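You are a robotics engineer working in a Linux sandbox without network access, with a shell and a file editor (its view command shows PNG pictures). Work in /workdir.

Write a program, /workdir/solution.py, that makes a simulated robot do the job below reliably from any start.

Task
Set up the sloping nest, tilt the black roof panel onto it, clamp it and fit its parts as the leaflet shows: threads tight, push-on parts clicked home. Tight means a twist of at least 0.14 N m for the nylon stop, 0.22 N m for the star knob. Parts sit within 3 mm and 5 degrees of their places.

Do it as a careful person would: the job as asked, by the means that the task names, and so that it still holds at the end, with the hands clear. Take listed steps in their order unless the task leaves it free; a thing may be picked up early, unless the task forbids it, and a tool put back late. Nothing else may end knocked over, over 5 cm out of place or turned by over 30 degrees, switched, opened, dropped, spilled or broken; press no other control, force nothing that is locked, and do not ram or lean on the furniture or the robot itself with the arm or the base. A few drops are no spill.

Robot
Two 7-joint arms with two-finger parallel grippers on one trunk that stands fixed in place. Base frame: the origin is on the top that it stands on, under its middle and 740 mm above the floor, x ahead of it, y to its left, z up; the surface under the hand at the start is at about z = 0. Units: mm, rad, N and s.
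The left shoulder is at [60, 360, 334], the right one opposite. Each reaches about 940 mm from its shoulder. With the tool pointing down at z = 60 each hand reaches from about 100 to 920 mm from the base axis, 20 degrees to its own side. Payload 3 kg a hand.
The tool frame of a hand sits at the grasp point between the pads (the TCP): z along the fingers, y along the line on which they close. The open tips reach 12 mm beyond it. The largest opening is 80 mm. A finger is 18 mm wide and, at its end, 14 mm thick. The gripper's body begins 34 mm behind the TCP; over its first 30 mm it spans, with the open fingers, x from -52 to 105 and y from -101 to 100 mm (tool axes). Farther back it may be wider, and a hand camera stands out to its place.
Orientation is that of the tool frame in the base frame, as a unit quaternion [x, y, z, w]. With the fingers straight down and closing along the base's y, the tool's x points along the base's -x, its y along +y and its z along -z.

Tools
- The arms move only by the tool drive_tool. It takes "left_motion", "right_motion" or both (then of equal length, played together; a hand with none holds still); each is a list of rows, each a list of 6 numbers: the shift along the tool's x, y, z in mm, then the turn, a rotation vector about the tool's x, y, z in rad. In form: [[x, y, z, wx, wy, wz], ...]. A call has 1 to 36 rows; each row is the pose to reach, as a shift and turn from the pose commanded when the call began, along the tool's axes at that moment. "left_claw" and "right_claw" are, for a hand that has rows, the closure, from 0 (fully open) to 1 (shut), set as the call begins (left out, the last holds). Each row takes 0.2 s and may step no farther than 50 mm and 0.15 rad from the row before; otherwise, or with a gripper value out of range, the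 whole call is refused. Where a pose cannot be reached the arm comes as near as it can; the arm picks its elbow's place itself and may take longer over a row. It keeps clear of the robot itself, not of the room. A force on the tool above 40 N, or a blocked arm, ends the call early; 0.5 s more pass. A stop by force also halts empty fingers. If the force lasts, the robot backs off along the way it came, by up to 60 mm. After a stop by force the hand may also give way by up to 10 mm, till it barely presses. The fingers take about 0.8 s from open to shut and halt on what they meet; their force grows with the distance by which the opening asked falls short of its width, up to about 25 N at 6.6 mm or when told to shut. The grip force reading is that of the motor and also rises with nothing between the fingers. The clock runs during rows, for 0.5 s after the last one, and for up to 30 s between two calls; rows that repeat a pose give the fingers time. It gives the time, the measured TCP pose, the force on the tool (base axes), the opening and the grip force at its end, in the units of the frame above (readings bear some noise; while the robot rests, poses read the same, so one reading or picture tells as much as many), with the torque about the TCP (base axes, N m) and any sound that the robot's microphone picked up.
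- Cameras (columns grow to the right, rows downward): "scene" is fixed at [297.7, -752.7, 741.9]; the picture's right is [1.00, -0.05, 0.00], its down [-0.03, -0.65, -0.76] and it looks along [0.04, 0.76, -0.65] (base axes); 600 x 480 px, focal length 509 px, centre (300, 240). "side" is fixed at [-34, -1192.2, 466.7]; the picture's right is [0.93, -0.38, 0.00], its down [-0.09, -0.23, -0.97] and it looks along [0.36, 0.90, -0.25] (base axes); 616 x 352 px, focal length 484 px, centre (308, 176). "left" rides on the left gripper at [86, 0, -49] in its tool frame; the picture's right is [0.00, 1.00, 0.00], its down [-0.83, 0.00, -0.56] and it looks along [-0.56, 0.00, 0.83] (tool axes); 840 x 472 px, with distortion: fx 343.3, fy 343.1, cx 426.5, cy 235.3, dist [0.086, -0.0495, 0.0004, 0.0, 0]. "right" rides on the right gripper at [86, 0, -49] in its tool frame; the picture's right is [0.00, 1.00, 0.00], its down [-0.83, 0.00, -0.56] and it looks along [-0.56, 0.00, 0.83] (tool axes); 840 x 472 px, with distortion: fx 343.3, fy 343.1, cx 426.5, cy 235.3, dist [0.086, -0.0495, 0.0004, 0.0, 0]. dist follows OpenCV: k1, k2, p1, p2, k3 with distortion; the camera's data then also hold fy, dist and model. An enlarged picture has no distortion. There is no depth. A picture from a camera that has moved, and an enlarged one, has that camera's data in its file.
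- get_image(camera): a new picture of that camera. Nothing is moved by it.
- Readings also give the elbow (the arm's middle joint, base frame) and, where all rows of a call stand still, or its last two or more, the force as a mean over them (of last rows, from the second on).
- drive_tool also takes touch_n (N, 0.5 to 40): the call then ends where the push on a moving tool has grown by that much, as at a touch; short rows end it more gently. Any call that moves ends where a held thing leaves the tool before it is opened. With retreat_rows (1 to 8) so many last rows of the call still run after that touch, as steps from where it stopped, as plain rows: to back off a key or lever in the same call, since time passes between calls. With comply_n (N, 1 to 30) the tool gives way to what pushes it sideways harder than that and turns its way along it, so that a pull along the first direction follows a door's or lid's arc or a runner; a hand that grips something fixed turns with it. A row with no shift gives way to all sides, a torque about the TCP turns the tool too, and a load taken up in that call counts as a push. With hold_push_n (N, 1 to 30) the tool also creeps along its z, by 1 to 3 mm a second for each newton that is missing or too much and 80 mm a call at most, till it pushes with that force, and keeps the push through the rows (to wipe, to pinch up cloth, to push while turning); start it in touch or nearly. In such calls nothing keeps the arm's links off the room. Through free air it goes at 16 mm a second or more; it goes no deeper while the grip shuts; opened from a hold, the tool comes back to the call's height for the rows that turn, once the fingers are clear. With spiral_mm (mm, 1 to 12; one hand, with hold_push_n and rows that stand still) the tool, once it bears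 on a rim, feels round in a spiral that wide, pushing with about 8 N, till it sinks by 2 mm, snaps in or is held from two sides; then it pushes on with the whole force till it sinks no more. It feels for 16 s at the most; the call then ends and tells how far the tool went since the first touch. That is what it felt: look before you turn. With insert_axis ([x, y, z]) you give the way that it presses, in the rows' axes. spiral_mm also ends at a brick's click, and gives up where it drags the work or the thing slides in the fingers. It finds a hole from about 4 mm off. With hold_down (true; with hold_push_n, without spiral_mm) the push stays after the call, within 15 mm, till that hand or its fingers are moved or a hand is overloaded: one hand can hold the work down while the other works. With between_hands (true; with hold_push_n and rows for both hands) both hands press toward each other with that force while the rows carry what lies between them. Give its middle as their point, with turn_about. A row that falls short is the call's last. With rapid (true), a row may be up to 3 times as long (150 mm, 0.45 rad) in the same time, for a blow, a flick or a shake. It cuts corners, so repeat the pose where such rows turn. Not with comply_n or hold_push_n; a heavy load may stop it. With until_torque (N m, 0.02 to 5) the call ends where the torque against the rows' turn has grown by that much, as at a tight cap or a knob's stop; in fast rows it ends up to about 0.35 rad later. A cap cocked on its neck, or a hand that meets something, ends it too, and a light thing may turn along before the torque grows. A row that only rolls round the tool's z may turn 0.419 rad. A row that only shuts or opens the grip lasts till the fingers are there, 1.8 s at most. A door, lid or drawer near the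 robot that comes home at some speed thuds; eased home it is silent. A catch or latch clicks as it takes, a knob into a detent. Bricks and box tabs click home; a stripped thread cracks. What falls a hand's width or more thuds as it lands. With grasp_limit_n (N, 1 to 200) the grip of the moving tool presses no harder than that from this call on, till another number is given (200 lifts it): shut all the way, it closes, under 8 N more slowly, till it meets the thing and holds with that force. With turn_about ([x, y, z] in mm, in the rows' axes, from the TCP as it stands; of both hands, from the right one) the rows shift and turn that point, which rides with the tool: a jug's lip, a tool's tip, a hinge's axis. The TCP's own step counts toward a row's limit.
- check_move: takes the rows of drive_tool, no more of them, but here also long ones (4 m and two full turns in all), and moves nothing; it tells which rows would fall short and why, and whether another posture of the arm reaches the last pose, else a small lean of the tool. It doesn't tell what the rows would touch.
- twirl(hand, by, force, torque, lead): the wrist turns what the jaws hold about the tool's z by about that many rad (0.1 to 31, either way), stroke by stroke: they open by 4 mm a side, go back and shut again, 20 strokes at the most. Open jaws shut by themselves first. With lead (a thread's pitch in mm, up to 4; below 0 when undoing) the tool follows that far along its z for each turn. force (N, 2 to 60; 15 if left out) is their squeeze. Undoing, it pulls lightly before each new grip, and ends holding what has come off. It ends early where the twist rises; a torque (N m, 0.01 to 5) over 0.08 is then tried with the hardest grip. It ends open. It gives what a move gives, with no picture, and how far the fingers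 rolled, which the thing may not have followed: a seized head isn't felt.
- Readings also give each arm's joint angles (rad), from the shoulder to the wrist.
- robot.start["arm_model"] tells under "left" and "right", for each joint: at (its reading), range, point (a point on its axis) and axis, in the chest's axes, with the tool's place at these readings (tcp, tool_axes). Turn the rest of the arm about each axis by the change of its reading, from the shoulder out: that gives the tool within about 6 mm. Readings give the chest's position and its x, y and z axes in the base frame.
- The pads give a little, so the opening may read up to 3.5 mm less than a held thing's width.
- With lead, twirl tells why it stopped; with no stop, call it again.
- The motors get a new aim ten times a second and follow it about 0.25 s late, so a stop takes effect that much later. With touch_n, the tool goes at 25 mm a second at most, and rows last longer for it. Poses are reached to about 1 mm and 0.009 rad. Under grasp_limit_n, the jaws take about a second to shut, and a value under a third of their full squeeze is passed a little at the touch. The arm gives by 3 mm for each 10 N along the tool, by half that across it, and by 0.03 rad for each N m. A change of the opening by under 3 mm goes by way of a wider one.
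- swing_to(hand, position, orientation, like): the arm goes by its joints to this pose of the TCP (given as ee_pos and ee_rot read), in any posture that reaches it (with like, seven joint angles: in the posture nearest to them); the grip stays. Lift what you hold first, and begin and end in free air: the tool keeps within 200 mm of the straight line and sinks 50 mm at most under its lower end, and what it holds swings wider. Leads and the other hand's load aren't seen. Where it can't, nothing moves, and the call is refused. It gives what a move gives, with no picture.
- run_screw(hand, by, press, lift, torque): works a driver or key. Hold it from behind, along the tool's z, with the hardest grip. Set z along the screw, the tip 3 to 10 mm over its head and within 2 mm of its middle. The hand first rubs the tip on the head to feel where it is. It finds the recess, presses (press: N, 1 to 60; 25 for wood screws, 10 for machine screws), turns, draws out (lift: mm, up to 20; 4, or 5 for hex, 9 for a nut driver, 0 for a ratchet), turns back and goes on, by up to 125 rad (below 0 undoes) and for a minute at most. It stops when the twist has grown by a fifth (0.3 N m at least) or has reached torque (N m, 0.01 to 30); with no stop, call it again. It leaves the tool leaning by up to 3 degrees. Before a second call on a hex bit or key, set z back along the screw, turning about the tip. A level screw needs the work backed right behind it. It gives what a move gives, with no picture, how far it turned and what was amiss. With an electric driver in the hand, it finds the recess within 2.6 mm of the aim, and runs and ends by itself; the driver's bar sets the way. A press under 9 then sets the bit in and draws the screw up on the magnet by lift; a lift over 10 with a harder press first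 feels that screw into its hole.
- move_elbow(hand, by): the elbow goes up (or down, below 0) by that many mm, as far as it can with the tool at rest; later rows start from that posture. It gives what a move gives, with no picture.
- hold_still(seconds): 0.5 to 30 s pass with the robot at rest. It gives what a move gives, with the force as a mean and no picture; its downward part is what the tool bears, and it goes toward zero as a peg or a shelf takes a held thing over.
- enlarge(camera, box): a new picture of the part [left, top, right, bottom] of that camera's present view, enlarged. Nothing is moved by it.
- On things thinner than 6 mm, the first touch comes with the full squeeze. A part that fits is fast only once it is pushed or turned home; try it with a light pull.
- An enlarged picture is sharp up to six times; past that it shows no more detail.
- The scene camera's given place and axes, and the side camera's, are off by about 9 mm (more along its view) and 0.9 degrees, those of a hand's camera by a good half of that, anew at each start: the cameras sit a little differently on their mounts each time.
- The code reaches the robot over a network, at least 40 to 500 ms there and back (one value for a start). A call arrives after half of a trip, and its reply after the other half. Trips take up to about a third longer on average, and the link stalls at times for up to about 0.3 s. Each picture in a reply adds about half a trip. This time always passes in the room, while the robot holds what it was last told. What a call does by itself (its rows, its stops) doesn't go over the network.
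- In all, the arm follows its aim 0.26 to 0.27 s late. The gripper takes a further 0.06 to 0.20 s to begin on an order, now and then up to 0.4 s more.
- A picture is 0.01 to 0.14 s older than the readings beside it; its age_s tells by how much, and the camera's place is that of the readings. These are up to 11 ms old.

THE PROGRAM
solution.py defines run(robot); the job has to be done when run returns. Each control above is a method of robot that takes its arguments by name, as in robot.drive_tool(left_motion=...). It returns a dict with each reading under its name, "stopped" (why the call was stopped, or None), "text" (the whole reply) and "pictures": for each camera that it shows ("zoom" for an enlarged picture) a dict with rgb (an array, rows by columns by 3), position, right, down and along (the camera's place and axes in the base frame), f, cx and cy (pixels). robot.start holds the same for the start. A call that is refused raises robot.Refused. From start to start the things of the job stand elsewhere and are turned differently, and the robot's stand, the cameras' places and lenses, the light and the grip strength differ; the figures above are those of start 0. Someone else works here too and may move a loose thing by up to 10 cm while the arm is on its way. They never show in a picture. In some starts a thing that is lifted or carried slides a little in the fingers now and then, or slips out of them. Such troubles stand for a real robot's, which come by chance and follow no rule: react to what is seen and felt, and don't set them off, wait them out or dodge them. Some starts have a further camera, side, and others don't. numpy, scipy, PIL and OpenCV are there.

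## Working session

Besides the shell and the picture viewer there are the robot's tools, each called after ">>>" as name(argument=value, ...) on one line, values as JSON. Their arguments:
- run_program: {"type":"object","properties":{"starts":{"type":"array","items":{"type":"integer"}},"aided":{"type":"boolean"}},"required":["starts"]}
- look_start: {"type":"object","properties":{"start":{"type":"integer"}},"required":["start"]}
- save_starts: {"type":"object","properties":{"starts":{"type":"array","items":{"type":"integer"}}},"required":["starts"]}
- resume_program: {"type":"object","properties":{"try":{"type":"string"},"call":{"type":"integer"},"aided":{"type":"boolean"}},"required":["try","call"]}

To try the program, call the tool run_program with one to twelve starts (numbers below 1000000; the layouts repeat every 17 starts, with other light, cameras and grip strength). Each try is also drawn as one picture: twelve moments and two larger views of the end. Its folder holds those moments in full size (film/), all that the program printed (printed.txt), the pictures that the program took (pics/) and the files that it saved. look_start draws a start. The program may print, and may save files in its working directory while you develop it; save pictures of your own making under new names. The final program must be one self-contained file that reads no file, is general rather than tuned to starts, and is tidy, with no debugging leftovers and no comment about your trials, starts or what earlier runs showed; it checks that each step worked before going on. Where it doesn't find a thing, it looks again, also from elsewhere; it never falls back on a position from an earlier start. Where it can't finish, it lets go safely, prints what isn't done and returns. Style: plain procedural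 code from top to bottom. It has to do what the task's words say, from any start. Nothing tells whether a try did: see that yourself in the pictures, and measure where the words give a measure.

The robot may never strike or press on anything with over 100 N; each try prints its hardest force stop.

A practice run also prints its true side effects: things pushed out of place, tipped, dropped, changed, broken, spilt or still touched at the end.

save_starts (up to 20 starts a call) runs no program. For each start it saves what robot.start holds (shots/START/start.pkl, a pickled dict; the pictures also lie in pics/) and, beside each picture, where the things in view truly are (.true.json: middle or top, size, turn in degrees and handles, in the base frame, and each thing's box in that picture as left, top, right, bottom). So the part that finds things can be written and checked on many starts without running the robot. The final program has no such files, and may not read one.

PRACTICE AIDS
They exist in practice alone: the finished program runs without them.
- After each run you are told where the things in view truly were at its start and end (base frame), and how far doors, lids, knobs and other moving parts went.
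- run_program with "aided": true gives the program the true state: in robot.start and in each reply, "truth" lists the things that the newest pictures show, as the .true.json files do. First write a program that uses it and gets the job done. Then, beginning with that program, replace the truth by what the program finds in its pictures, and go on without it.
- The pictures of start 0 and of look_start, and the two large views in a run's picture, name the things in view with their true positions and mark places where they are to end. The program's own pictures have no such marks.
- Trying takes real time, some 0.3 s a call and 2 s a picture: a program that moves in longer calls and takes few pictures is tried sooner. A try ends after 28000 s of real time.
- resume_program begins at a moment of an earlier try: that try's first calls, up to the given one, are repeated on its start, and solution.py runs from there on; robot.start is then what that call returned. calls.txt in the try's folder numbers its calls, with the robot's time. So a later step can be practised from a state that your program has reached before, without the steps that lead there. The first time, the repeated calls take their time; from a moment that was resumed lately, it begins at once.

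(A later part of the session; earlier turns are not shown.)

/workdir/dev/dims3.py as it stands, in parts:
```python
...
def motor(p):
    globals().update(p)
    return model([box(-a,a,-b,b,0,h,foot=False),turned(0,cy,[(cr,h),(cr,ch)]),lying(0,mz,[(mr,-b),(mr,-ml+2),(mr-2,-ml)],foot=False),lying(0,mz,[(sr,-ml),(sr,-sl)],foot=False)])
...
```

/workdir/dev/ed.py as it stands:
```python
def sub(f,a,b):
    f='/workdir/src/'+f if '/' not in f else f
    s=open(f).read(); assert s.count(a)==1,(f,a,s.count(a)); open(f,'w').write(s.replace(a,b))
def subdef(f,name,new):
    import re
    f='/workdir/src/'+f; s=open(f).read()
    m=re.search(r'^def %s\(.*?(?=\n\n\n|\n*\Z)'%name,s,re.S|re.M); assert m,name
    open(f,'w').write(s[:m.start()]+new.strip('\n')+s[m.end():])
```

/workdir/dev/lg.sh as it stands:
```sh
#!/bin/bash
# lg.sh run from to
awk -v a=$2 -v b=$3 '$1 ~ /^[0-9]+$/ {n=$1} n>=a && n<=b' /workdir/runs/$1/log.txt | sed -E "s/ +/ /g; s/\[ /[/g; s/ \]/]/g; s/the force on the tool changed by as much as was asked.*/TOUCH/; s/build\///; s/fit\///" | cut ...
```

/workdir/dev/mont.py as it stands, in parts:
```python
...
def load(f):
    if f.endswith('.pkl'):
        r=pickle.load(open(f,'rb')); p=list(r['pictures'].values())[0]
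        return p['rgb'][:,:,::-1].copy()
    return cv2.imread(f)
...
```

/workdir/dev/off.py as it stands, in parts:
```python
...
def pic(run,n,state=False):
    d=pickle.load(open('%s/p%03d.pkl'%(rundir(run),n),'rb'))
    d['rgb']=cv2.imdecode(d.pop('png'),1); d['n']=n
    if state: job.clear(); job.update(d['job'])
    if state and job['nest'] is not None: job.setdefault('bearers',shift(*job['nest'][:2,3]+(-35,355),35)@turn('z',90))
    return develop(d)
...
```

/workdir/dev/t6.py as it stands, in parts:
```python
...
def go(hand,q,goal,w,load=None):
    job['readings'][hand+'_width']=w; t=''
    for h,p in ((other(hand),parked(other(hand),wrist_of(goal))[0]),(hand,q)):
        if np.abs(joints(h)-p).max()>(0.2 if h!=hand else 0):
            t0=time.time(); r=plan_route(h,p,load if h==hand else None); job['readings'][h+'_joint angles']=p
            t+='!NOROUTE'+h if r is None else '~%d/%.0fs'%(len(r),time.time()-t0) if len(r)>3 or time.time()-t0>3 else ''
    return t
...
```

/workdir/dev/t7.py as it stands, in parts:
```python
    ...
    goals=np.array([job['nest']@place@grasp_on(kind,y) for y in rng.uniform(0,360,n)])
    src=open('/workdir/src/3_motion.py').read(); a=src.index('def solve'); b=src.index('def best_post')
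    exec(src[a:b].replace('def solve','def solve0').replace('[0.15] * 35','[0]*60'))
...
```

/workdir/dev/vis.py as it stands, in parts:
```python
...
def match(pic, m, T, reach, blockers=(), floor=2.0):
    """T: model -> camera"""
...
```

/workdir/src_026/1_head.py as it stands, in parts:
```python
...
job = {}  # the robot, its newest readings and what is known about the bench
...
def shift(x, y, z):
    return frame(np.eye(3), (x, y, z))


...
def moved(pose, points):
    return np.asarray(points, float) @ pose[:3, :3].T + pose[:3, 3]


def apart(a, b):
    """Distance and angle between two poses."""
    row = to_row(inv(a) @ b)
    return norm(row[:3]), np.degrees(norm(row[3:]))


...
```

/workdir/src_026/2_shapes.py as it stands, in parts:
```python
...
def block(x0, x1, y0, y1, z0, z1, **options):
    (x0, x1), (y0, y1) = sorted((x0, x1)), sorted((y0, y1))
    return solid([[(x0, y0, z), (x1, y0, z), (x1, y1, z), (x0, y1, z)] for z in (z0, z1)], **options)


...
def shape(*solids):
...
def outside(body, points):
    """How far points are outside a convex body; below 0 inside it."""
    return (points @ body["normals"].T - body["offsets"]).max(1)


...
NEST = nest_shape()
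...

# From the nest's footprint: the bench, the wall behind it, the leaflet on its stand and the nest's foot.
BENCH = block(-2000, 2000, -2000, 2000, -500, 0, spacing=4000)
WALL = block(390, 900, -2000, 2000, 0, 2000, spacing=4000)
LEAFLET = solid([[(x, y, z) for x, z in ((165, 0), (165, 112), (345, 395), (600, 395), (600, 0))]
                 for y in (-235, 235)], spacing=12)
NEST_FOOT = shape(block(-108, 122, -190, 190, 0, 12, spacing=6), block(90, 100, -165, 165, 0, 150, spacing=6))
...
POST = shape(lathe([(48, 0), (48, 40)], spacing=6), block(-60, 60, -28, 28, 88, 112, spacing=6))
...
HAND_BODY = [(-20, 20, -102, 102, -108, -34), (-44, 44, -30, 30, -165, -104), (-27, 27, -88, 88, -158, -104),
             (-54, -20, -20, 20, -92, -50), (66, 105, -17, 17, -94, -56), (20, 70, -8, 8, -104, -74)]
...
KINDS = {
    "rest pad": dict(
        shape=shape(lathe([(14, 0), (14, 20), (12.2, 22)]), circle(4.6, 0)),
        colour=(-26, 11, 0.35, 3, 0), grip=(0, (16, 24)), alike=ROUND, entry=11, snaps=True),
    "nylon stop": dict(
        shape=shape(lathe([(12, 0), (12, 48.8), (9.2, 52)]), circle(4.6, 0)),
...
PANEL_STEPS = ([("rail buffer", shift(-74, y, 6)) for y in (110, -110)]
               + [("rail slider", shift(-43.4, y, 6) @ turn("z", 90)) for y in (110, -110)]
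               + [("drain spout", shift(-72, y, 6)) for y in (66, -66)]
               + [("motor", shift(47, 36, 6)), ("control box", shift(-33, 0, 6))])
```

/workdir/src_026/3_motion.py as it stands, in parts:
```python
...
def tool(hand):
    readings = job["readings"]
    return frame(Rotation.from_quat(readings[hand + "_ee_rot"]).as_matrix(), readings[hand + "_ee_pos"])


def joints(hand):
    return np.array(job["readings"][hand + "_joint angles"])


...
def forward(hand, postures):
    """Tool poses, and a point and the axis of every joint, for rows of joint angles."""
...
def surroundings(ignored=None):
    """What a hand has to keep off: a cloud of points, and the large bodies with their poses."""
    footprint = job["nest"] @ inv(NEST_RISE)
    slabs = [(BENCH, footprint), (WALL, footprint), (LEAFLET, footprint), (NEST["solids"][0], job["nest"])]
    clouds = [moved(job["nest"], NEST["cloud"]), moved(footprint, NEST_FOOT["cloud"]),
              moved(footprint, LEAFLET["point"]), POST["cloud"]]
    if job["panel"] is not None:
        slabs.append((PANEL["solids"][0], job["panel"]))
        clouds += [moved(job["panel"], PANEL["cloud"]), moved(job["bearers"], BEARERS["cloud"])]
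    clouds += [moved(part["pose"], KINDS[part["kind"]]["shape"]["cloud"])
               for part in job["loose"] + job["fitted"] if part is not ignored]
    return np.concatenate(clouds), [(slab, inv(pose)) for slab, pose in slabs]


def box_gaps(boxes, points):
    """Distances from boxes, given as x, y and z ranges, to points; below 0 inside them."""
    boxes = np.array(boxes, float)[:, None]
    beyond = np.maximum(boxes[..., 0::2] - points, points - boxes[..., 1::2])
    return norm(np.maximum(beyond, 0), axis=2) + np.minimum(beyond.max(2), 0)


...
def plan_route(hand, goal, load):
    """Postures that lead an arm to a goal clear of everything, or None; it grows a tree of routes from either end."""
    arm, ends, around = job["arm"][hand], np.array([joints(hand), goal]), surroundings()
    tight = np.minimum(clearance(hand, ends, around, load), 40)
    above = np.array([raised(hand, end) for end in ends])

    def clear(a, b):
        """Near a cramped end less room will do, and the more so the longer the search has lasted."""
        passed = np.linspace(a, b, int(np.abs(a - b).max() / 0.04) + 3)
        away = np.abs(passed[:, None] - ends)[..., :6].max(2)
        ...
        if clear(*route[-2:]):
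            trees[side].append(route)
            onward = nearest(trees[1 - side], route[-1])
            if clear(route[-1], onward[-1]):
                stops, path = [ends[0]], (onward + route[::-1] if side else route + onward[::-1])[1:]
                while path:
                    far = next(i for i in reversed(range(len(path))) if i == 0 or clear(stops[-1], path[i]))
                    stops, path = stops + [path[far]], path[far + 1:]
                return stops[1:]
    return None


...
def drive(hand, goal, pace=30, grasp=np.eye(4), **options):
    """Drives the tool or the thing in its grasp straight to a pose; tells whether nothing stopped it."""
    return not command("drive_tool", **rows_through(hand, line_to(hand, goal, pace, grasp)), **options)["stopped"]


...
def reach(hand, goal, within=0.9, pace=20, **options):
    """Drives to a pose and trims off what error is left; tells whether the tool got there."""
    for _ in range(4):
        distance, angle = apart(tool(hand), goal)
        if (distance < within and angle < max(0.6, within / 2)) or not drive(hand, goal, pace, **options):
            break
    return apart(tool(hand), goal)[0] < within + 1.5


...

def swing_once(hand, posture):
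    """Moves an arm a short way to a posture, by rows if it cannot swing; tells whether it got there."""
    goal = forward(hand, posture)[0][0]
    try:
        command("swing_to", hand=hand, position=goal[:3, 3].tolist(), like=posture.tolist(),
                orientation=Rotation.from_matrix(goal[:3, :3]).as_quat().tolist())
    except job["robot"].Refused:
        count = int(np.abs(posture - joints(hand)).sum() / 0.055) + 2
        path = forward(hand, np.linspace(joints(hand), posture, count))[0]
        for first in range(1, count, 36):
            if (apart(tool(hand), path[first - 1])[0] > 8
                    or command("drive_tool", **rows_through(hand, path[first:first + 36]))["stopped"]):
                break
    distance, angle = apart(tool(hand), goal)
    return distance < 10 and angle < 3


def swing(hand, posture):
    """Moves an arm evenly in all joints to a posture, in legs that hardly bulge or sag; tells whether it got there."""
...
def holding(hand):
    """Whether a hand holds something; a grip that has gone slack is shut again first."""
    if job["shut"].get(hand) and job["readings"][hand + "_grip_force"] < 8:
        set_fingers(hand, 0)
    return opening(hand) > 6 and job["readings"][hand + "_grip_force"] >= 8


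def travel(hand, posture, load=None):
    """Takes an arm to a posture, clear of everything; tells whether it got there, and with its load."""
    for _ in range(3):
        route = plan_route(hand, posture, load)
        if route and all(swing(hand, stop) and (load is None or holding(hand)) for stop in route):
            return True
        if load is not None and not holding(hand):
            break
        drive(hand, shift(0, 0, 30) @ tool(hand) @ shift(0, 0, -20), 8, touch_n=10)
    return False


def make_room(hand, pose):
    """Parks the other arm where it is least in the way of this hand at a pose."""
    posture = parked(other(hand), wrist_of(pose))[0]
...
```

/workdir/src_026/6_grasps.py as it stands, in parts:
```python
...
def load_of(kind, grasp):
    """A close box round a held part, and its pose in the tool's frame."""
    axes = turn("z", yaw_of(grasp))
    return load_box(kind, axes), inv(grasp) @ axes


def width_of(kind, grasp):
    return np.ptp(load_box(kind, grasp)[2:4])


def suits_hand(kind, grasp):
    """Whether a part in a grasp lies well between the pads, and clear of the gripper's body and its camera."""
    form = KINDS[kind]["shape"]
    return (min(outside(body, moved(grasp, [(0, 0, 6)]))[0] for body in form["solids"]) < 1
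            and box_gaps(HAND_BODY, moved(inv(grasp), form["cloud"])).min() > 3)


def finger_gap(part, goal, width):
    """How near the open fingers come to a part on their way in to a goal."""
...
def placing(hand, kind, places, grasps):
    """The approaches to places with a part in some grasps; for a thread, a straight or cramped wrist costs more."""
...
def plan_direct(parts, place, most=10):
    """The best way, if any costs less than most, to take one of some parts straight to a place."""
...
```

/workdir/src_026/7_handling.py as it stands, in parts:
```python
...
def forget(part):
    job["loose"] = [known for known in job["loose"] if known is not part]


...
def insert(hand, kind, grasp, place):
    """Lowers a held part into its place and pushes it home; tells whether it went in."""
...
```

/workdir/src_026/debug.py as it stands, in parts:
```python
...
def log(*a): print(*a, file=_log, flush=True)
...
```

View /workdir/v/a.png

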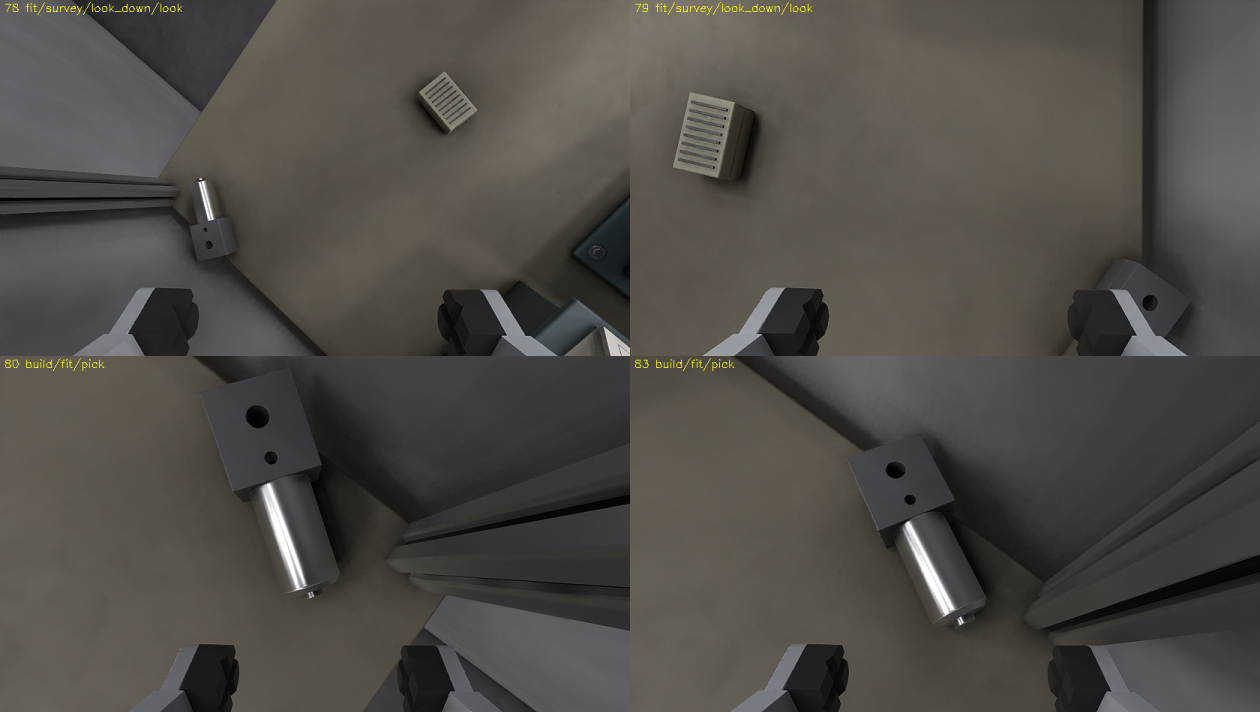

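```bash
cd /workdir && for p in '01[4-9]*' '02[0-46]*'; do python dev/ev.py "$p" 2>/dev/null | grep -E "^==|LEFT|left the tool|slid \[" | grep -B1 -E "LEFT|left the|slid" | grep -v "^--" | cut -c1-170; done
```

```text
== 014_start0
229 d stop [272,-118,0,0,0,9] l c3.2: 300 place_panel/drive the force on the tool changed b; 304 place_panel/drive the held thing left the tool; t
786 d motor [596,-200,0,0,0,4] r c5.6: slid [0.3,0.6,-0.4,3.8,0.0,0.0]
== 014_start1
219 d stop [118,103,0,0,0,6] r c3.6: slid [-3.3,-0.9,12.1,0.6,-2.3,-0.0]; spiral
326 d stop [217,86,0,0,0,-1] r c2.9: 389 place_panel/drive the force on the tool changed b; 393 place_panel/drive the held thing left the tool; t; 393 thud
412 d bar [203,-21,0,0,0,149] r c5.1: slid [0.2,-0.9,-4.7,0.1,0.2,0.1]; spiral
== 014_start3
174 d stop [184,170,0,0,0,0] r c3.0: slid [-1.0,-0.4,-0.1,1.2,-4.5,-0.0]; spiral
234 d stop [196,35,0,0,0,1] r c2.9: 302 place_panel/drive the force on the tool changed b; 306 place_panel/drive the held thing left the tool; t; 306 thud
== 017_start1
331 d bar [203,-21,0,0,0,149] r c5.1: 345 down/look/travel/swing LEFT
== 017_start107
183 d stop [225,-127,0,0,0,11] l c3.2: slid [-1.1,-0.1,2.1,-0.0,5.3,-0.0]
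450 d slider [424,-375,0,0,0,69] r c3.9: 458 build/fit/pick/drive the held thing left the tool; t
462 d slider [412,-370,0,0,0,69] r c4.1: slid [-0.2,2.6,-0.6,5.6,0.1,-0.2]
483 d slider [345,-355,0,0,0,76] l c3.7: slid [-0.5,0.3,-3.7,-0.0,0.0,0.0]
== 017_start112
196 d stop [99,39,0,0,0,10] r c3.9: slid [-3.1,-0.0,0.9,-0.3,6.6,-0.0]; spiral
== 017_start116
302 d stop [189,121,0,0,0,0] r c2.9: slid [-0.5,-0.6,-0.4,-2.3,7.7,-0.1]
494 d buffer [343,-87,0,0,0,22] r c4.7: 506 fit/carry/travel/swing LEFT
651 d slider [295,-167,0,0,0,116] r c4.9: 663 down/look/travel/swing LEFT
== 018_start2
254 a stop [180,41,52,180,0,60] r c4.1: 266 /set_down/travel/swing LEFT; relay
507 d knob [402,226,161,0,-30,0] r c4.5: 519 fit/pick/pick/drive the force on the tool passed it; 522 rry/carry/travel/swing LEFT
= d knob [180,40,0,0,0,-90] l c4.4: 789 /set_down/travel/swing LEFT; 789 thud; NOTRAVEL; relay
908 d knob [180,40,0,0,0,90] l c4.4: slid [0.9,0.2,-4.5,0.0,-0.0,-0.0]; relay
1146 d buffer [302,-144,0,0,0,0] l c5.3: 1159 fit/fit/pick/drive the held thing left the tool; t
== 021_start120
387 d knob [270,-55,0,0,0,16] r c4.9: slid [1.3,-1.8,-4.4,-0.0,0.0,0.0]; spiral
== 021_start121
188 d stop [197,-43,0,0,0,10] l c3.3: slid [-0.4,0.9,-0.2,9.3,5.3,0.4]
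== 021_start122
216 d stop [196,35,0,0,0,1] r c2.9: 253 anel/carry_panel/drive the held thing left the tool; t
483 d slider [411,-251,0,0,0,81] r c4.0: slid [-0.2,-2.4,-4.6,0.0,-0.0,-0.0]; spiral; slid [-0.0,44.7,10.4,48.4,-0.0,0.0]; relay
== 021_start132
186 d stop [143,38,0,0,0,4] r c3.3: slid [-0.1,0.9,-27.9,0.0,0.0,-0.0]; relay
475 d slider [435,-325,0,0,0,95] r c3.9: slid [-0.4,1.7,-5.9,0.0,0.0,0.0]; spiral
== 023_start201
191 d stop [144,180,0,0,0,12] r c3.6: slid [0.4,0.7,-27.8,0.0,-0.0,0.0]; relay
366 d bar [76,-55,0,0,0,-173] l c5.8: 381 build/fit/pick/drive the held thing left the tool; t
619 d spout [264,-32,0,0,0,4] r c4.8: 634 ravel/swing/swing_once LEFT; 634 thud
== 023_start207
594 d box [514,-160,0,0,0,168] r c3.8: slid [0.1,-4.1,-8.2,43.7,-0.1,-0.0]; relay
== 023_start211
345 d stop [182,30,0,0,0,-4] r c3.0: slid [2.4,-0.6,0.0,-2.7,-9.8,0.2]
== 023_start213
158 a pad [246,161,0,0,0,-1] r c5.2: 167 build/fit/pick/drive the held thing left the tool; t
== 023_start216
140 d pad [296,7,0,0,0,7] r c4.7: 149 build/fit/pick/drive the held thing left the tool; t
200 d stop [256,-106,0,0,0,18] r c3.9: slid [1.2,0.2,-3.6,-5.8,9.7,-0.5]
366 d bar [178,-84,0,0,0,-144] r c5.7: 378 build/fit/pick/drive the held thing left the tool; t
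698 d motor [351,-223,0,0,0,60] l c3.9: 698 ravel/swing/swing_once LEFT; 698 thud; (rest)
725 d box [507,-344,0,0,0,1] r c3.8: slid [-1.0,-3.6,-1.4,-0.0,0.0,0.0]
```

```bash
cd /workdir && grep -h "plan_direct {{motor" runs/02[1346]*/log.txt | sed 's/.*grasp//' | cut -c1-45 | sort | uniq -c; dev/lg.sh 026_start315 230 238 420; dev/lg.sh 026_start316 329 352 260
```

```text
     11  <[  0.  -16.   19.1] [-180.   15.  -90.]> q[
      3  <[  0. -16.  17.] [180.   0.  90.]> q[ 1.1  
      2  <[  0. -16.  17.] [180.   0.  90.]> q[ 1.12 
      1  <[  0. -16.  17.] [180.   0. -90.]> q[ 0.29 
      1  <[  0. -16.  17.] [180.   0. -90.]> q[ 0.32 
      3  <[  0. -16.  17.] [180.   0. -90.]> q[ 0.35 
      3  <[  0. -16.  17.] [180.   0. -90.]> q[ 0.55 
      7  <[  0. -16.  27.] [-180.   15.  -90.]> q[ 0.
      1  <[  0. -16.  27.] [-180.   30.  -90.]> q[ 0.
      1  <[  0. -16.  27.] [180.   0.  90.]> q[ 1.33 
      1  <[  0. -16.  27.] [180.   0. -90.]> q[ 0.28 
      1  <[  0. -16.  27.] [180.   0. -90.]> q[ 0.36 
      1  <[  0. -16.  27.] [180.   0. -90.]> q[ 1.32 
230 631.1 lift_panel/travel/swing/swing_once l [391.9 731.7 278.8] F [-1. -0.1 0.3] M [-0.01 -0.02 -0.03] w 70.9 0.1 
231 634.0 lift_panel/travel/swing/swing_once l [325.4 533.8 119.9] F [-0.3 -0.2 0.1] M [-0.01 0. 0.01] w 70.9 0.2 
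232 PIC 40 place_panel/lift_panel
 = fit_panel (<[344.9 454.7 34.8] [-0. 0.1 90.1]>, 0.86) 0.1s
233 637.9 place_panel/lift_panel/reach/drive l {'touch_n': 6} [325.6 531.9 64.9] F [-0.6 0. 0.3] M [-0.01 0.03 -0.] w 70.9 0.0 
234 641.2 place_panel/lift_panel/drive l {'touch_n': 2.5} [326.4 530.9 49.3] F [0.3 -1. -0.7] M [0.04 0.02 -0.01] w 70.9 0.0 ['stopped in row 12 (left hand): the force on the tool passed its limit at 40 N (the readings are from after the']
 panel touch <[-0.6 0.6 0.4] [0.1 -0.3 -0.2]>
235 643.1 place_panel/lift_panel/set_fingers/stay l {'left_claw': 1.0} [326.9 531.2 50.1] F [0.3 0.8 -3.1] M [-0.38 0.03 0.06] w 61.5 19.6 
236 644.9 place_panel/lift_panel/drive l [324.7 529.8 64.3] F [0.9 0.2 5.] M [-0.36 0.07 -0.01] w 61.5 20.0 
237 647.9 place_panel/carry_panel/drive l [372.9 606. 114.6] F [0.2 -0.2 5.6] M [-0.38 0.09 -0.01] w 61.5 19.7 
238 655.1 place_panel/carry_panel/drive l [449.9 548.9 261.3] F [-0.3 -1.4 4.4] M [-0.3 0.09 0.09] w 61.4 19.7 
329 775.8 make_room/travel/swing/swing_once r [479.7 -459. 271.9] F [0.3 0. 0.6] M [-0.01 0.03 0.] w 80.0 0.1 
330 778.4 make_room/travel/swing/swing_once r [255. -931.4 218.9] F [0.7 -0.5 0.4] M [0.01 0.01 -0.03] w 80.0 0.1 
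331 780.4 pick/set_fingers/stay l {'left_claw': 0.6} [236.7 948. 318.9] F [0.2 -0.4 -0.1] M [0. 0. -0.01] w 31.7 0.0 
332 783.3 pick/travel/swing/swing_once l [673.1 329.8 490.9] F [0.3 0.4 -0.4] M [0.03 -0.03 -0.03] w 31.7 0.1 
333 786.1 pick/travel/swing/swing_once l [199.7 -264. 299.6] F [-0. -0.5 -0.] M [-0.02 0.01 0.02] w 31.7 0.0 
334 787.7 pick/travel/swing/swing_once l [200.1 -263.7 84.1] F [-0.6 -0.7 -0.5] M [-0. -0.01 0.04] w 31.7 0.1 
336 PIC 51 pick
 confirm clamp bar 0.93 0.77
 = confirm <[198.4 -279.5 0.1] [0. -0. 174.3]> 0.2s
337 790.4 pick/drive l {'touch_n': 6} [199.4 -271.5 47.2] F [0.2 -0.1 -0.1] M [0. -0.01 -0.01] w 31.7 0.0 
338 792.2 pick/drive l {'touch_n': 6} [197.4 -278.7 18.2] F [0.4 -0.5 -0.1] M [-0.02 0.01 -0.04] w 31.7 0.1 
339 793.1 pick/reach/drive l {'touch_n': 6} [199. -278.9 18.3] F [0.3 0.2 0.1] M [0.03 -0.04 0.03] w 31.7 0.1 
340 794.3 pick/set_fingers/stay l {'left_claw': 1.0} [198.9 -279. 18.3] F [-0.3 0. -0.3] M [-0.01 0.02 -0.] w 21.4 35.7 
341 796.3 pick/drive l [200.2 -262.3 84.1] F [-0.2 -0.7 0.6] M [0.01 -0.01 -0.] w 21.4 35.6 
342 797.8 make_room/travel/swing/swing_once r [236.4 -948.1 319.1] F [0.4 0.4 1.] M [0.01 0.01 0.01] w 80.0 0.1 
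343 carry/travel/swing/swing_once swing_to REFUSED it found no way there; nothing moved [335.64 -74.9 300.] [0.82 -0.18 0.04 2.61 -1.02 -0.01 1.39]
343 805.9 carry/travel/swing/swing_once l [270. -220.9 185.2] F [-0.1 -0.3 0.1] M [-0.01 0.01 -0.01] w 21.4 36.3 
344 813.8 carry/travel/swing/swing_once l [316.3 -138.5 261.6] F [0.7 0.5 0.9] M [-0.05 0.01 -0.03] w 21.4 35.6 
345 819.2 carry/travel/swing/swing_once l [336.7 -75.7 301.1] F [0.1 -0.1 -0.1] M [-0.02 0.03 -0.03] w 21.4 36.9 
346 821.1 carry/travel/swing/swing_once l [384.5 -21.5 188.1] F [0.7 1. -5.7] M [-0.12 0.05 -0.05] w 21.7 36.8 ['stopped (left hand): the force on the tool passed its limit at 40 N (the readings are from after the stop); th']
347 823.7 carry/travel/drive l {'touch_n': 10} [377.2 -20.3 235.4] F [0.2 0. 0.4] M [0.01 0.01 0.03] w 21.7 36.1 
348 826.1 carry/travel/swing/swing_once l [271.3 -199.2 208.4] F [-0.4 1.5 1.5] M [0.04 -0.01 -0.02] w 21.7 35.7 
349 828.3 carry/travel/swing/swing_once l [309.7 -123.5 205.8] F [-0.8 -0.2 0.4] M [-0.05 0.01 -0.01] w 21.7 35.8 
350 830.8 carry/travel/swing/swing_once l [243.7 -84.6 391.5] F [0.6 -0. 0.4] M [0.01 0. -0.02] w 21.7 35.8 
351 832.6 carry/travel/swing/swing_once l [265.6 -99.1 303.7] F [0.6 0.2 0.] M [0.02 0.03 0.01] w 21.7 35.6 
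352 834.5 carry/travel/swing/swing_once l [335.4 -75. 214.3] F [0.8 0.1 0.2] M [-0.01 -0.03 -0.02] w 21.7 36.0 
```

```bash
cd /workdir && cat > dev/t28.py <<'EOF'
"""statistics of carrying routes"""
import glob,re,sys,numpy as np
rows=[]
for f in sorted(glob.glob('/workdir/runs/%s/log.txt'%sys.argv[1])):
    kind=None; path=[]; 
    for l in open(f):
        m=re.search(r'= plan_\w+ \{\{(\w+ ?\w*) <',l)
        if m: kind=m.group(1)
        m=re.match(r'(\d+) ([\d.]+) (\S+) ([lr]) .*?\[([^\]]*)\] F',l)
        if not m: continue
        p=np.array(m.group(5).split(),float); t=float(m.group(2))
        if m.group(3).endswith('pick/drive'): path=[(t,p)]
        elif re.search(r'(carry|set_down)/travel',m.group(3)) and 'make_room' not in m.group(3): path.append((t,p))
        elif 'make_room' in m.group(3): pass
        else:
            if len(path)>1:
                P=np.array([q for _,q in path]); rows.append((kind,len(P)-1,P[:,2].max(),np.linalg.norm(np.diff(P,axis=0),axis=1).sum(),np.linalg.norm(P[-1]-P[0]),path[-1][0]-path[0][0]))
            path=[]
for k in sorted({r[0] for r in rows}):
    R=np.array([r[1:] for r in rows if r[0]==k]); print('%-12s n%d legs %.1f zmax mean %.0f p90 %.0f  len %.0f straight %.0f time %.1f'%(k,len(R),R[:,0].mean(),R[:,1].mean(),np.percentile(R[:,1],90),R[:,2].mean(),R[:,3].mean(),R[:,4].mean()))
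EOF
python dev/t28.py '026*'; cat > /tmp/a.py <<'EOF'
import glob,re,pickle,numpy as np
np.set_printoptions(precision=2,suppress=True,linewidth=200)
D=[]
for d in sorted(glob.glob('/workdir/runs/026*')):
    q=None
    for l in open(d+'/log.txt'):
        m=re.search(r'= plan_\w+ \{\{.*\} (\w+) cost.* q\[(.*)\]\}',l)
        if m: hand=m.group(1); q=np.array(m.group(2).split(),float)
        m=re.search(r'PIC (\d+) build/fit/pick',l)
        if m:
            r=pickle.load(open(d+'/p%03d.pkl'%int(m.group(1)),'rb'))['job']['readings']
            e=np.array(r[hand+'_joint angles'])-q; D.append(np.abs(e).max())
            if D[-1]>0.15: print(d[-3:],m.group(1),q,e)
print(len(D),np.percentile(D,[50,90,95]))
EOF
python /tmp/a.py; grep -c REFUSED runs/026*/log.txt
```

```text
clamp bar    n30 legs 2.2 zmax mean 250 p90 355  len 444 straight 318 time 7.8
control box  n11 legs 3.0 zmax mean 300 p90 301  len 748 straight 433 time 6.6
drain spout  n26 legs 2.8 zmax mean 309 p90 338  len 650 straight 311 time 7.9
motor        n17 legs 2.6 zmax mean 311 p90 408  len 657 straight 328 time 7.6
nylon stop   n25 legs 1.4 zmax mean 187 p90 300  len 257 straight 148 time 4.5
rail buffer  n25 legs 2.8 zmax mean 304 p90 319  len 639 straight 288 time 8.3
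rail slider  n24 legs 2.6 zmax mean 301 p90 301  len 664 straight 435 time 6.5
rest pad     n54 legs 1.8 zmax mean 255 p90 301  len 436 straight 279 time 5.7
star knob    n24 legs 2.2 zmax mean 301 p90 331  len 508 straight 324 time 6.3
302 69 [ 0.09  0.03  0.    2.8  -0.    0.31 -0.  ] [ 0.16  0.   -0.15  0.    0.01 -0.   -0.01]
303 73 [ 1.2   0.12 -0.    2.76  1.35  0.07 -1.6 ] [-0.16 -0.01  0.14  0.   -0.02 -0.01  0.  ]
305 62 [ 0.43  0.03 -0.06  2.77  1.16  0.57 -2.48] [-0.16  0.    0.16  0.   -0.   -0.01  0.  ]
307 61 [ 0.75  0.07  0.    2.67 -0.03  0.67 -0.04] [ 0.16 -0.01 -0.15  0.    0.02  0.   -0.01]
309 61 [ 0.49  0.05 -0.    2.77  0.    0.32 -1.18] [ 0.17  0.   -0.16 -0.    0.03  0.   -0.01]
310 32 [ 1.23  0.03  0.02  2.82 -0.    0.29  0.71] [-0.21  0.    0.2   0.   -0.01 -0.    0.01]
315 70 [ 0.33  0.04 -0.01  2.84  0.    0.27 -2.54] [ 0.17 -0.   -0.16  0.    0.01 -0.01 -0.  ]
259 [0.02 0.07 0.1 ]
runs/026_start301/log.txt:0
runs/026_start302/log.txt:0
runs/026_start303/log.txt:1
runs/026_start304/log.txt:0
runs/026_start305/log.txt:0
runs/026_start307/log.txt:2
runs/026_start309/log.txt:0
runs/026_start310/log.txt:0
runs/026_start312/log.txt:0
runs/026_start313/log.txt:2
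runs/026_start315/log.txt:1
runs/026_start316/log.txt:1
```

```bash
cd /workdir && cat > /tmp/a.py <<'EOF'
exec(open('/workdir/dev/off.py').read().split("if __name__")[0])
def hit(p,u,v,z=0):
    d=p['eye'][:3,:3]@np.array([(u-p['cx'])/p['f'],(v-p['cy'])/p['f'],1]); e=p['eye'][:3,3]; return e+d*(z-e[2])/d[2]
pic('026_start305',78,True); n=job['nest'][:3,3]*(1,1,0); print(n)
p=pic('026_start305',80)
for u,v in ((407,520),(388,560),(410,580),(445,597),(365,708),(320,468)): print(80,hit(p,u/.75,(v-356)/.75)-n)
p=pic('026_start305',83)
for u,v in ((1047,580),(1024,620),(1040,642),(735,358)): print(83,hit(p,(u-630)/.75,(v-356)/.75)-n)
p=pic('026_start305',78)
for u,v in ((162,175),(178,187),(174,208),(275,2),(322,354)): print(78,hit(p,u/.75,v/.75)-n)
EOF
python /tmp/a.py; python - <<'EOF'
import cv2
a=cv2.imread('/workdir/shots/16/pics/000_scene.png') if __import__('os').path.exists('/workdir/shots/16/pics/000_scene.png') else None
import glob; print(glob.glob('/workdir/shots/16/pics/*png'), glob.glob('/workdir/runs/026_start305/film/*')[:20])
EOF
```

```text
[430.59  50.42   0.  ]
80 [ 398.76 -602.32    0.  ]
80 [ 372.49 -607.2     0.  ]
80 [ 370.91 -625.16    0.  ]
80 [ 375.58 -648.88    0.  ]
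80 [ 294.11 -647.84    0.  ]
80 [ 391.45 -542.56    0.  ]
83 [ 400.24 -604.95    0.  ]
83 [ 370.96 -607.25    0.  ]
83 [ 366.28 -621.5     0.  ]
83 [ 397.33 -325.59   -0.  ]
78 [ 374.38 -646.04    0.  ]
78 [ 370.82 -613.9     0.  ]
78 [ 399.16 -600.13    0.  ]
78 [  89.31 -649.48    0.  ]
78 [ 402.89 -307.55    0.  ]
['/workdir/shots/16/pics/000_scene.png', '/workdir/shots/16/pics/000_left.png', '/workdir/shots/16/pics/000_right.png', '/workdir/shots/16/pics/000_side.png'] ['/workdir/runs/026_start305/film/09_1549s.png', '/workdir/runs/026_start305/film/01_47s.png', '/workdir/runs/026_start305/film/08_1259s.png', '/workdir/runs/026_start305/film/05_432s.png', '/workdir/runs/026_start305/film/06_698s.png', '/workdir/runs/026_start305/film/00_0s.png', '/workdir/runs/026_start305/film/11_2280s.png', '/workdir/runs/026_start305/film/03_176s.png', '/workdir/runs/026_start305/film/02_87s.png', '/workdir/runs/026_start305/film/04_280s.png', '/workdir/runs/026_start305/film/10_1869s.png', '/workdir/runs/026_start305/film/07_963s.png']
```

View /workdir/runs/026_start305/film.png

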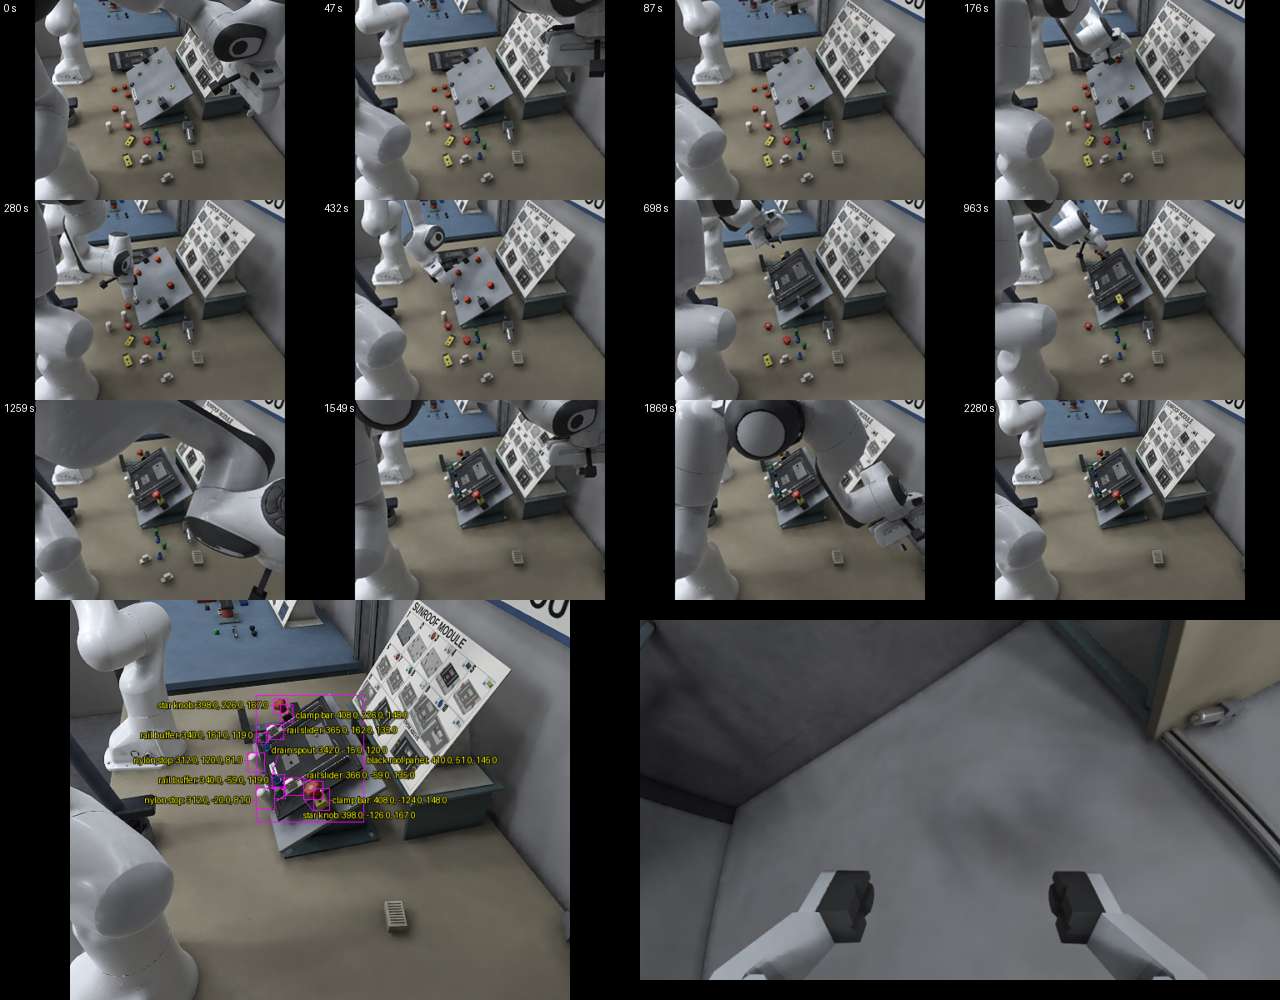

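```bash
cd /workdir && python - <<'EOF'
import sys; sys.path.insert(0,'/workdir/dev')
from ed import *
sub('2_shapes.py','''# From the nest's footprint: the bench, the wall behind it, the leaflet on its stand and the nest's foot.''','''# From the nest's footprint: the bench, the wall and uprights behind it, the leaflet on its stand and the nest's foot.''')
sub('2_shapes.py','''WALL = block(390, 900, -2000, 2000, 0, 2000, spacing=4000)
''','''WALL = block(412, 900, -2000, 2000, 0, 2000, spacing=4000)
UPRIGHTS = shape(*[block(368, 412, s * 603, s * 648, 0, 700, spacing=10) for s in (-1, 1)])
''')
sub('3_motion.py','''    clouds = [moved(job["nest"], NEST["cloud"]), moved(footprint, NEST_FOOT["cloud"]),
              moved(footprint, LEAFLET["point"]), POST["cloud"]]
''','''    clouds = [POST["cloud"], moved(job["nest"], NEST["cloud"]),
              *[moved(footprint, body["point"]) for body in (NEST_FOOT, LEAFLET, UPRIGHTS)]]
''')
sub('3_motion.py','''    distance, angle = apart(tool(hand), goal)
    return distance < 10 and angle < 3
''','''    return tool_at(hand, posture) and np.abs(joints(hand) - posture).max() < 0.4
''')
sub('3_motion.py','''def swing_once(''','''def tool_at(hand, posture):
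    """Whether the tool is where a posture puts it."""
    return np.less(apart(tool(hand), forward(hand, posture)[0][0]), (10, 3)).all()


def swing_once(''')
subdef('3_motion.py','travel','''
def travel(hand, posture, load=None):
    """Takes an arm to a posture, clear of everything; tells whether the tool got there, and with its load."""
    for _ in range(4):
        for stop in plan_route(hand, posture, load):
            if not swing(hand, stop) or (load and not holding(hand)):
                break
        if load and not holding(hand):
            return False
        if tool_at(hand, posture):
            return True
        drive(hand, shift(0, 0, 30) @ tool(hand) @ shift(0, 0, -20), 8, touch_n=10)
    return False
''')
sub('3_motion.py','''"""Postures that lead an arm to a goal clear of everything, or None; it grows a tree of routes from either end."""''','''"""Postures, if any, that lead an arm to a goal clear of everything; it grows a tree of routes from either end."""''')
sub('3_motion.py','''                return stops[1:]
    return None''','''                return stops[1:]
    return []''')
subdef('6_grasps.py','suits_hand','''
def suits_hand(kind, grasp):
    """Whether a stout section of a part lies between the pads, and all of it clear of the gripper's body."""
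    form, quarter = KINDS[kind]["shape"], width_of(kind, grasp) / 4
    between = moved(grasp, [(0, -quarter, 6), (0, quarter, 6)])
    return (min(outside(body, between).max() for body in form["solids"]) < 1
            and box_gaps(HAND_BODY, moved(inv(grasp), form["cloud"])).min() > 3)
''')
EOF
cat dev/t26.py | head -50; cat mkr.sh; cat src/t_x.py; python dev/t21.py 026_start305:80:motor 026_start305:83:motor
```

```text
"""SEED N: lying parts that rolled until they met something; can they be picked and righted?"""
exec(open('/workdir/dev/t6.py').read().split("#MAIN")[0])
seed=int(sys.argv[1]); only=[int(x) for x in sys.argv[3:]]
for case in only or range(int(sys.argv[2])):
    rng=np.random.default_rng([seed,case]); s=int(rng.integers(17)); kind=rng.choice(['rest pad']*4+['nylon stop']*2+['star knob','rail buffer','drain spout'])
    world(s); t0=time.time()
    allsteps=[(k,job['nest']@p) for k,p in NEST_STEPS+CLAMP_STEPS]+[(k,job['nest']@PANEL_PLACE@p) for k,p in PANEL_STEPS]
    last=rng.choice([n for n,(k,_) in enumerate(allsteps) if k==kind])
    for n,(k,place) in enumerate(allsteps):
        if n==6: job['panel']=job['nest']@PANEL_PLACE
        if k==kind and (n==len(allsteps)-1 or allsteps[n+1][0]!=kind): break
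        L=[p for p in job['loose'] if p['kind']==k]; forget(L[rng.integers(len(L))]); job['fitted'].append(dict(kind=k,pose=place))
    L=[p for p in job['loose'] if p['kind']==kind]
    if not L: continue
    part=L[0]; cloud=np.concatenate([surroundings(part)[0]]+[t['point'] for t in TRUNK]); cloud=cloud[cloud[:,2]<60]; c=part['pose'][:2,3].copy(); poses=attitudes(kind)[-1]
    free=lambda P: min(outside(b,moved(inv(P),cloud)).min() for b in KINDS[kind]['shape']['solids'])>1 and min(outside(t,moved(P,KINDS[kind]['shape']['cloud'])).min() for t in TRUNK)>1
    for _ in range(300):
        P=shift(*c,0)@poses[rng.integers(len(poses))]; way=unit(np.cross(P[:3,2],(0,0,1)))*rng.choice((-1,1))
        if not free(P): continue
        for d in range(0,120,2):
            if not free(shift(*way*(d+2))@P): break
        else: continue
        break
    part['pose']=shift(*way*d)@P
    txt='%d L%d %s %s h%.0f:'%(case,s,kind.split()[-1],(middle_of(part)[:2]).round().astype(int),np.degrees(np.arctan2(P[1,2],P[0,2])))
    for k in range(7):
        parts=[p for p in job['loose'] if p['kind']==kind]
        plan=plan_pick(parts,place)
        if not plan: txt+='NOPICK'; break
        part,hand,grasp,q=(plan[k] for k in ('part','hand','grasp','posture')); kd=part['kind']
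        txt+=go(hand,q,part['pose']@grasp,plan['width']); forget(part)
        txt+=' '+('' if kd==kind else '['+kd+']')+hand[0].upper()+'%.0f'%lean(grasp,DOWN)+'z%.0f(%.0f)'%(grasp[2,3],plan['cost'])+'E'*int(askew(grasp))
        if plan['direct']: txt+=' ok'; break
        rest=plan_rest(hand,kd,grasp,place if kd==kind else None)
        if not rest: txt+='NOREST'; break
        txt+=go(hand,rest[2],rest[1],30,load_of(kd,grasp))
        txt+='>%.0f'%lean(rest[0]['pose'],np.eye(4)); job['loose'].append(rest[0])
    else: txt+=' FAIL'
    print(txt,'%.0fs'%(time.time()-t0),flush=True)
#!/bin/bash
# usage: mkr.sh test_file run picture_number   (dev build that resumes with the job's state at that picture)
cd /workdir && ./mk.sh $1 && python - "$2" "$3" <<'PY'
import sys,pickle,base64,zlib
d=pickle.load(open('runs/%s/p%03d.pkl'%(sys.argv[1],int(sys.argv[2])),'rb'))
j={k:v for k,v in d['job'].items()}
st=pickle.load(open('shots/0/start.pkl','rb'))
open('solution.py','a').write('''
def restore(robot):
    import base64,zlib
    job.update(pickle.loads(zlib.decompress(base64.b64decode(%r)))); job['robot']=robot; job['heard']=job['heard'] if isinstance(job['heard'],dict) else dict(pop=0,snap=sum('snaps' in KINDS[p['kind']] for p in job['fitted'])); _n[1]=%d
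    command('hold_still',seconds=0.5)
'''%(base64.b64encode(zlib.compress(pickle.dumps(j))),d['call']))
print('resume at call',d['call'],d['stack'])
PY
TRACE=['plan_direct']
def _tr(kind):
    r=job['robot'].enlarge(camera='scene',box=[200,100,500,400]); t=r.get('truth') or []
    if isinstance(t,dict): t=t.get('things') or [x for v in t.values() for x in (v if isinstance(v,list) else v.get('things',[]))]
    log('   TRUTH',[[v for k,v in x.items() if k in('centre','tilt')] for x in t if isinstance(x,dict) and kind in x.get('name','')],job['heard'])
def _knock(part,hand,d):
    spec=KINDS[part['kind']]; top=part['pose']@shift(0,0,spec['shape']['point'][:,2].max()-5)
    g=top@shift(*np.multiply(d,-32),0)@DOWN@shift(0,0,-12)
    q,c=taking(hand,None,[g],0); make_room(hand,g); set_fingers(hand,0); travel(hand,q[0]); drive(hand,g,8,touch_n=5)
    for k in range(12):
        n=job['heard']['pop']; drive(hand,top@shift(*np.multiply(d,-24+k),0)@DOWN@shift(0,0,-12),2,touch_n=4)
        if job['heard']['pop']>n: break
    drive(hand,hover(g),10)
def run(robot):
    restore(robot)
    hand='right'; kind='rail slider'; grasp=grasp_on(kind); pl=job['panel']@PANEL_STEPS[2][1]
    pl=min((pl@turn('z',a) for a in (0,180)),key=lambda p:apart(p@grasp,tool(hand))[1])
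    print(fasten(hand,kind,grasp,shift(*job['panel'][:3,0]*7)@pl)); _tr('rail'); job['fitted'].append(dict(kind=kind,pose=pl))
    for b in [p for p in job['fitted'] if p['kind']=='rail buffer']:
        _knock(b,'right',(0,1) if b['pose'][1,3]>100 else (0,-1)); _tr('buffer'); press_home(middle_of(b)); _tr('buffer')
026_start305:80:motor<[ 814.2 -461.6   32.2] [180.   -0.  144.2]> R-130w53(12)~5/2s>90/90<[176.4  55.8  21.5] [ -90.    -4.2 -175.8]> R-45w50(5)>0/15<[163.   10.6   0.1] [  0.   0. 150.]> R-0w54(4) ok [430.59  50.42] 14s
026_start305:83:motor<[ 816.8 -452.6   32.2] [180.   -0.  153.2]>NOPICK [430.59  50.42] 42s
```

```bash
cd /workdir && sed -n 1,30p dev/t6.py; cat > dev/t29.py <<'EOF'
"""heights and lengths of planned carrying routes for the motor"""
exec(open('/workdir/dev/t6.py').read().split("#MAIN")[0])
out=[]
for run in sorted(glob.glob('/workdir/runs/026*')):
    L=open(run+'/log.txt').read(); m=re.search(r'plan_direct \{\{motor.*?PIC (\d+) build/fit/pick',L,re.S)
    pic(run,int(m.group(1)),True); kind='motor'; place=job['panel']@PANEL_STEPS[-2][1]
    plan=plan_direct([p for p in job['loose'] if p['kind']==kind],place); hand=plan['hand']; forget(plan['part'])
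    go(hand,plan['posture'],plan['part']['pose']@plan['grasp'],44)
    q,c=placing(hand,kind,[place],[plan['grasp']]); res=[]
    for seed in range(4):
        job['dice']=np.random.default_rng(seed); t=time.time()
        r=plan_route(hand,q[0],load_of(kind,plan['grasp'])); r=[joints(hand)]+r
        P=np.concatenate([forward(hand,np.linspace(a,b,10))[0][:,:3,3] for a,b in zip(r,r[1:])])
        res.append((len(r)-1,P[:,2].max(),norm(np.diff(P,axis=0),axis=1).sum(),time.time()-t))
    print(run[-3:],hand,(q[0]-joints(hand)),np.mean(res,0)); out+=res
print(np.mean(out,0))
EOF
python dev/t29.py
```

```text
exec(open('/workdir/dev/off.py').read().split("if __name__")[0])
import time
base=pickle.load(open('/workdir/dev/job2.pkl','rb'))
PANEL_PLACE = shift(-0.7, 0, 27.8)
def world(s):
    f='/workdir/dev/job%d.pkl'%s
    if os.path.exists(f): job.update(pickle.load(open(f,'rb')))
    else:
        job.update(base); T=truth(s); c=[t for t in T if 'panel' in t['name']][0]['centre']
        job['nest']=shift(c[0]+35,c[1]-355,0)@NEST_RISE; job['panel']=shift(c[0],c[1],35)@turn('z',90)
        job['loose']=[dict(kind=t['name'],pose=shift(*t['centre'][:2],0)@turn('z',t['yaw']+{'clamp bar':-90,'star knob':30}.get(t['name'],0))) for t in T if t['name'] in KINDS]
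    job.update(bearers=job['panel'],fitted=[],failed=[],dice=np.random.default_rng(0))
    for h in HANDS: job['readings'][h+'_joint angles']=parked(h,(900,0,0))[0]
def go(hand,q,goal,w,load=None):
    job['readings'][hand+'_width']=w; t=''
    for h,p in ((other(hand),parked(other(hand),wrist_of(goal))[0]),(hand,q)):
        if np.abs(joints(h)-p).max()>(0.2 if h!=hand else 0):
            t0=time.time(); r=plan_route(h,p,load if h==hand else None); job['readings'][h+'_joint angles']=p
            t+='!NOROUTE'+h if r is None else '~%d/%.0fs'%(len(r),time.time()-t0) if len(r)>3 or time.time()-t0>3 else ''
    return t
#MAIN
for s in map(int,sys.argv[1:]):
    world(s)
    out=[]; t0=time.time()
    for steps in (NEST_STEPS,CLAMP_STEPS,PANEL_STEPS):
        if steps is CLAMP_STEPS: job['panel']=job['nest']@PANEL_PLACE
        for kind,place in steps:
            place=(job['panel'] if steps is PANEL_STEPS else job['nest'])@place
            txt=kind.split()[-1][:3]+':'
            for k in range(3):
301 left [-0.57 -0.9   0.    0.99 -1.01 -0.42 -0.69] [  2.   300.   628.29   0.19]
302 right [ 0.49 -0.1  -0.04 -0.2  -1.64  0.01  1.47] [  3.5  341.19 768.81   0.43]
303 right [ 0.64 -0.11 -0.05 -0.15 -1.36 -0.05  1.75] [   3.    446.84 1026.62    0.46]
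304 right [ 1.31 -0.42 -0.64  0.1  -0.48 -0.09  0.54] [  3.   300.   681.41   0.17]
305 right [ 0.47 -0.16 -0.02 -0.11 -1.72 -0.14  1.78] [  3.25 341.2  747.52   0.46]
307 right [ 0.58  0.05 -0.01 -0.46 -0.71  0.31  1.08] [  2.   300.   555.38   0.19]
309 right [ 0.67 -0.13 -0.02 -0.15 -0.73  0.13  1.44] [  2.   300.   590.18   0.21]
310 right [ 0.71 -0.3  -0.04  0.14 -1.51 -0.27  2.14] [   3.    525.74 1223.63    0.51]
312 right [ 0.56 -0.11 -0.08 -0.2  -1.4   0.07  1.17] [   3.    395.1  1054.36    0.43]
313 right [ 0.64 -0.08 -0.06 -0.23 -1.34  0.13  1.24] [   2.75  495.35 1048.03    0.4 ]
315 right [ 0.76 -0.19 -0.01 -0.1  -0.8   0.17  1.47] [   2.75  407.43 1040.41    0.43]
316 right [ 0.68 -0.1  -0.   -0.26 -0.81  0.24  1.12] [  3.   357.69 788.36   0.37]
[  2.77 375.88 846.08   0.35]
```

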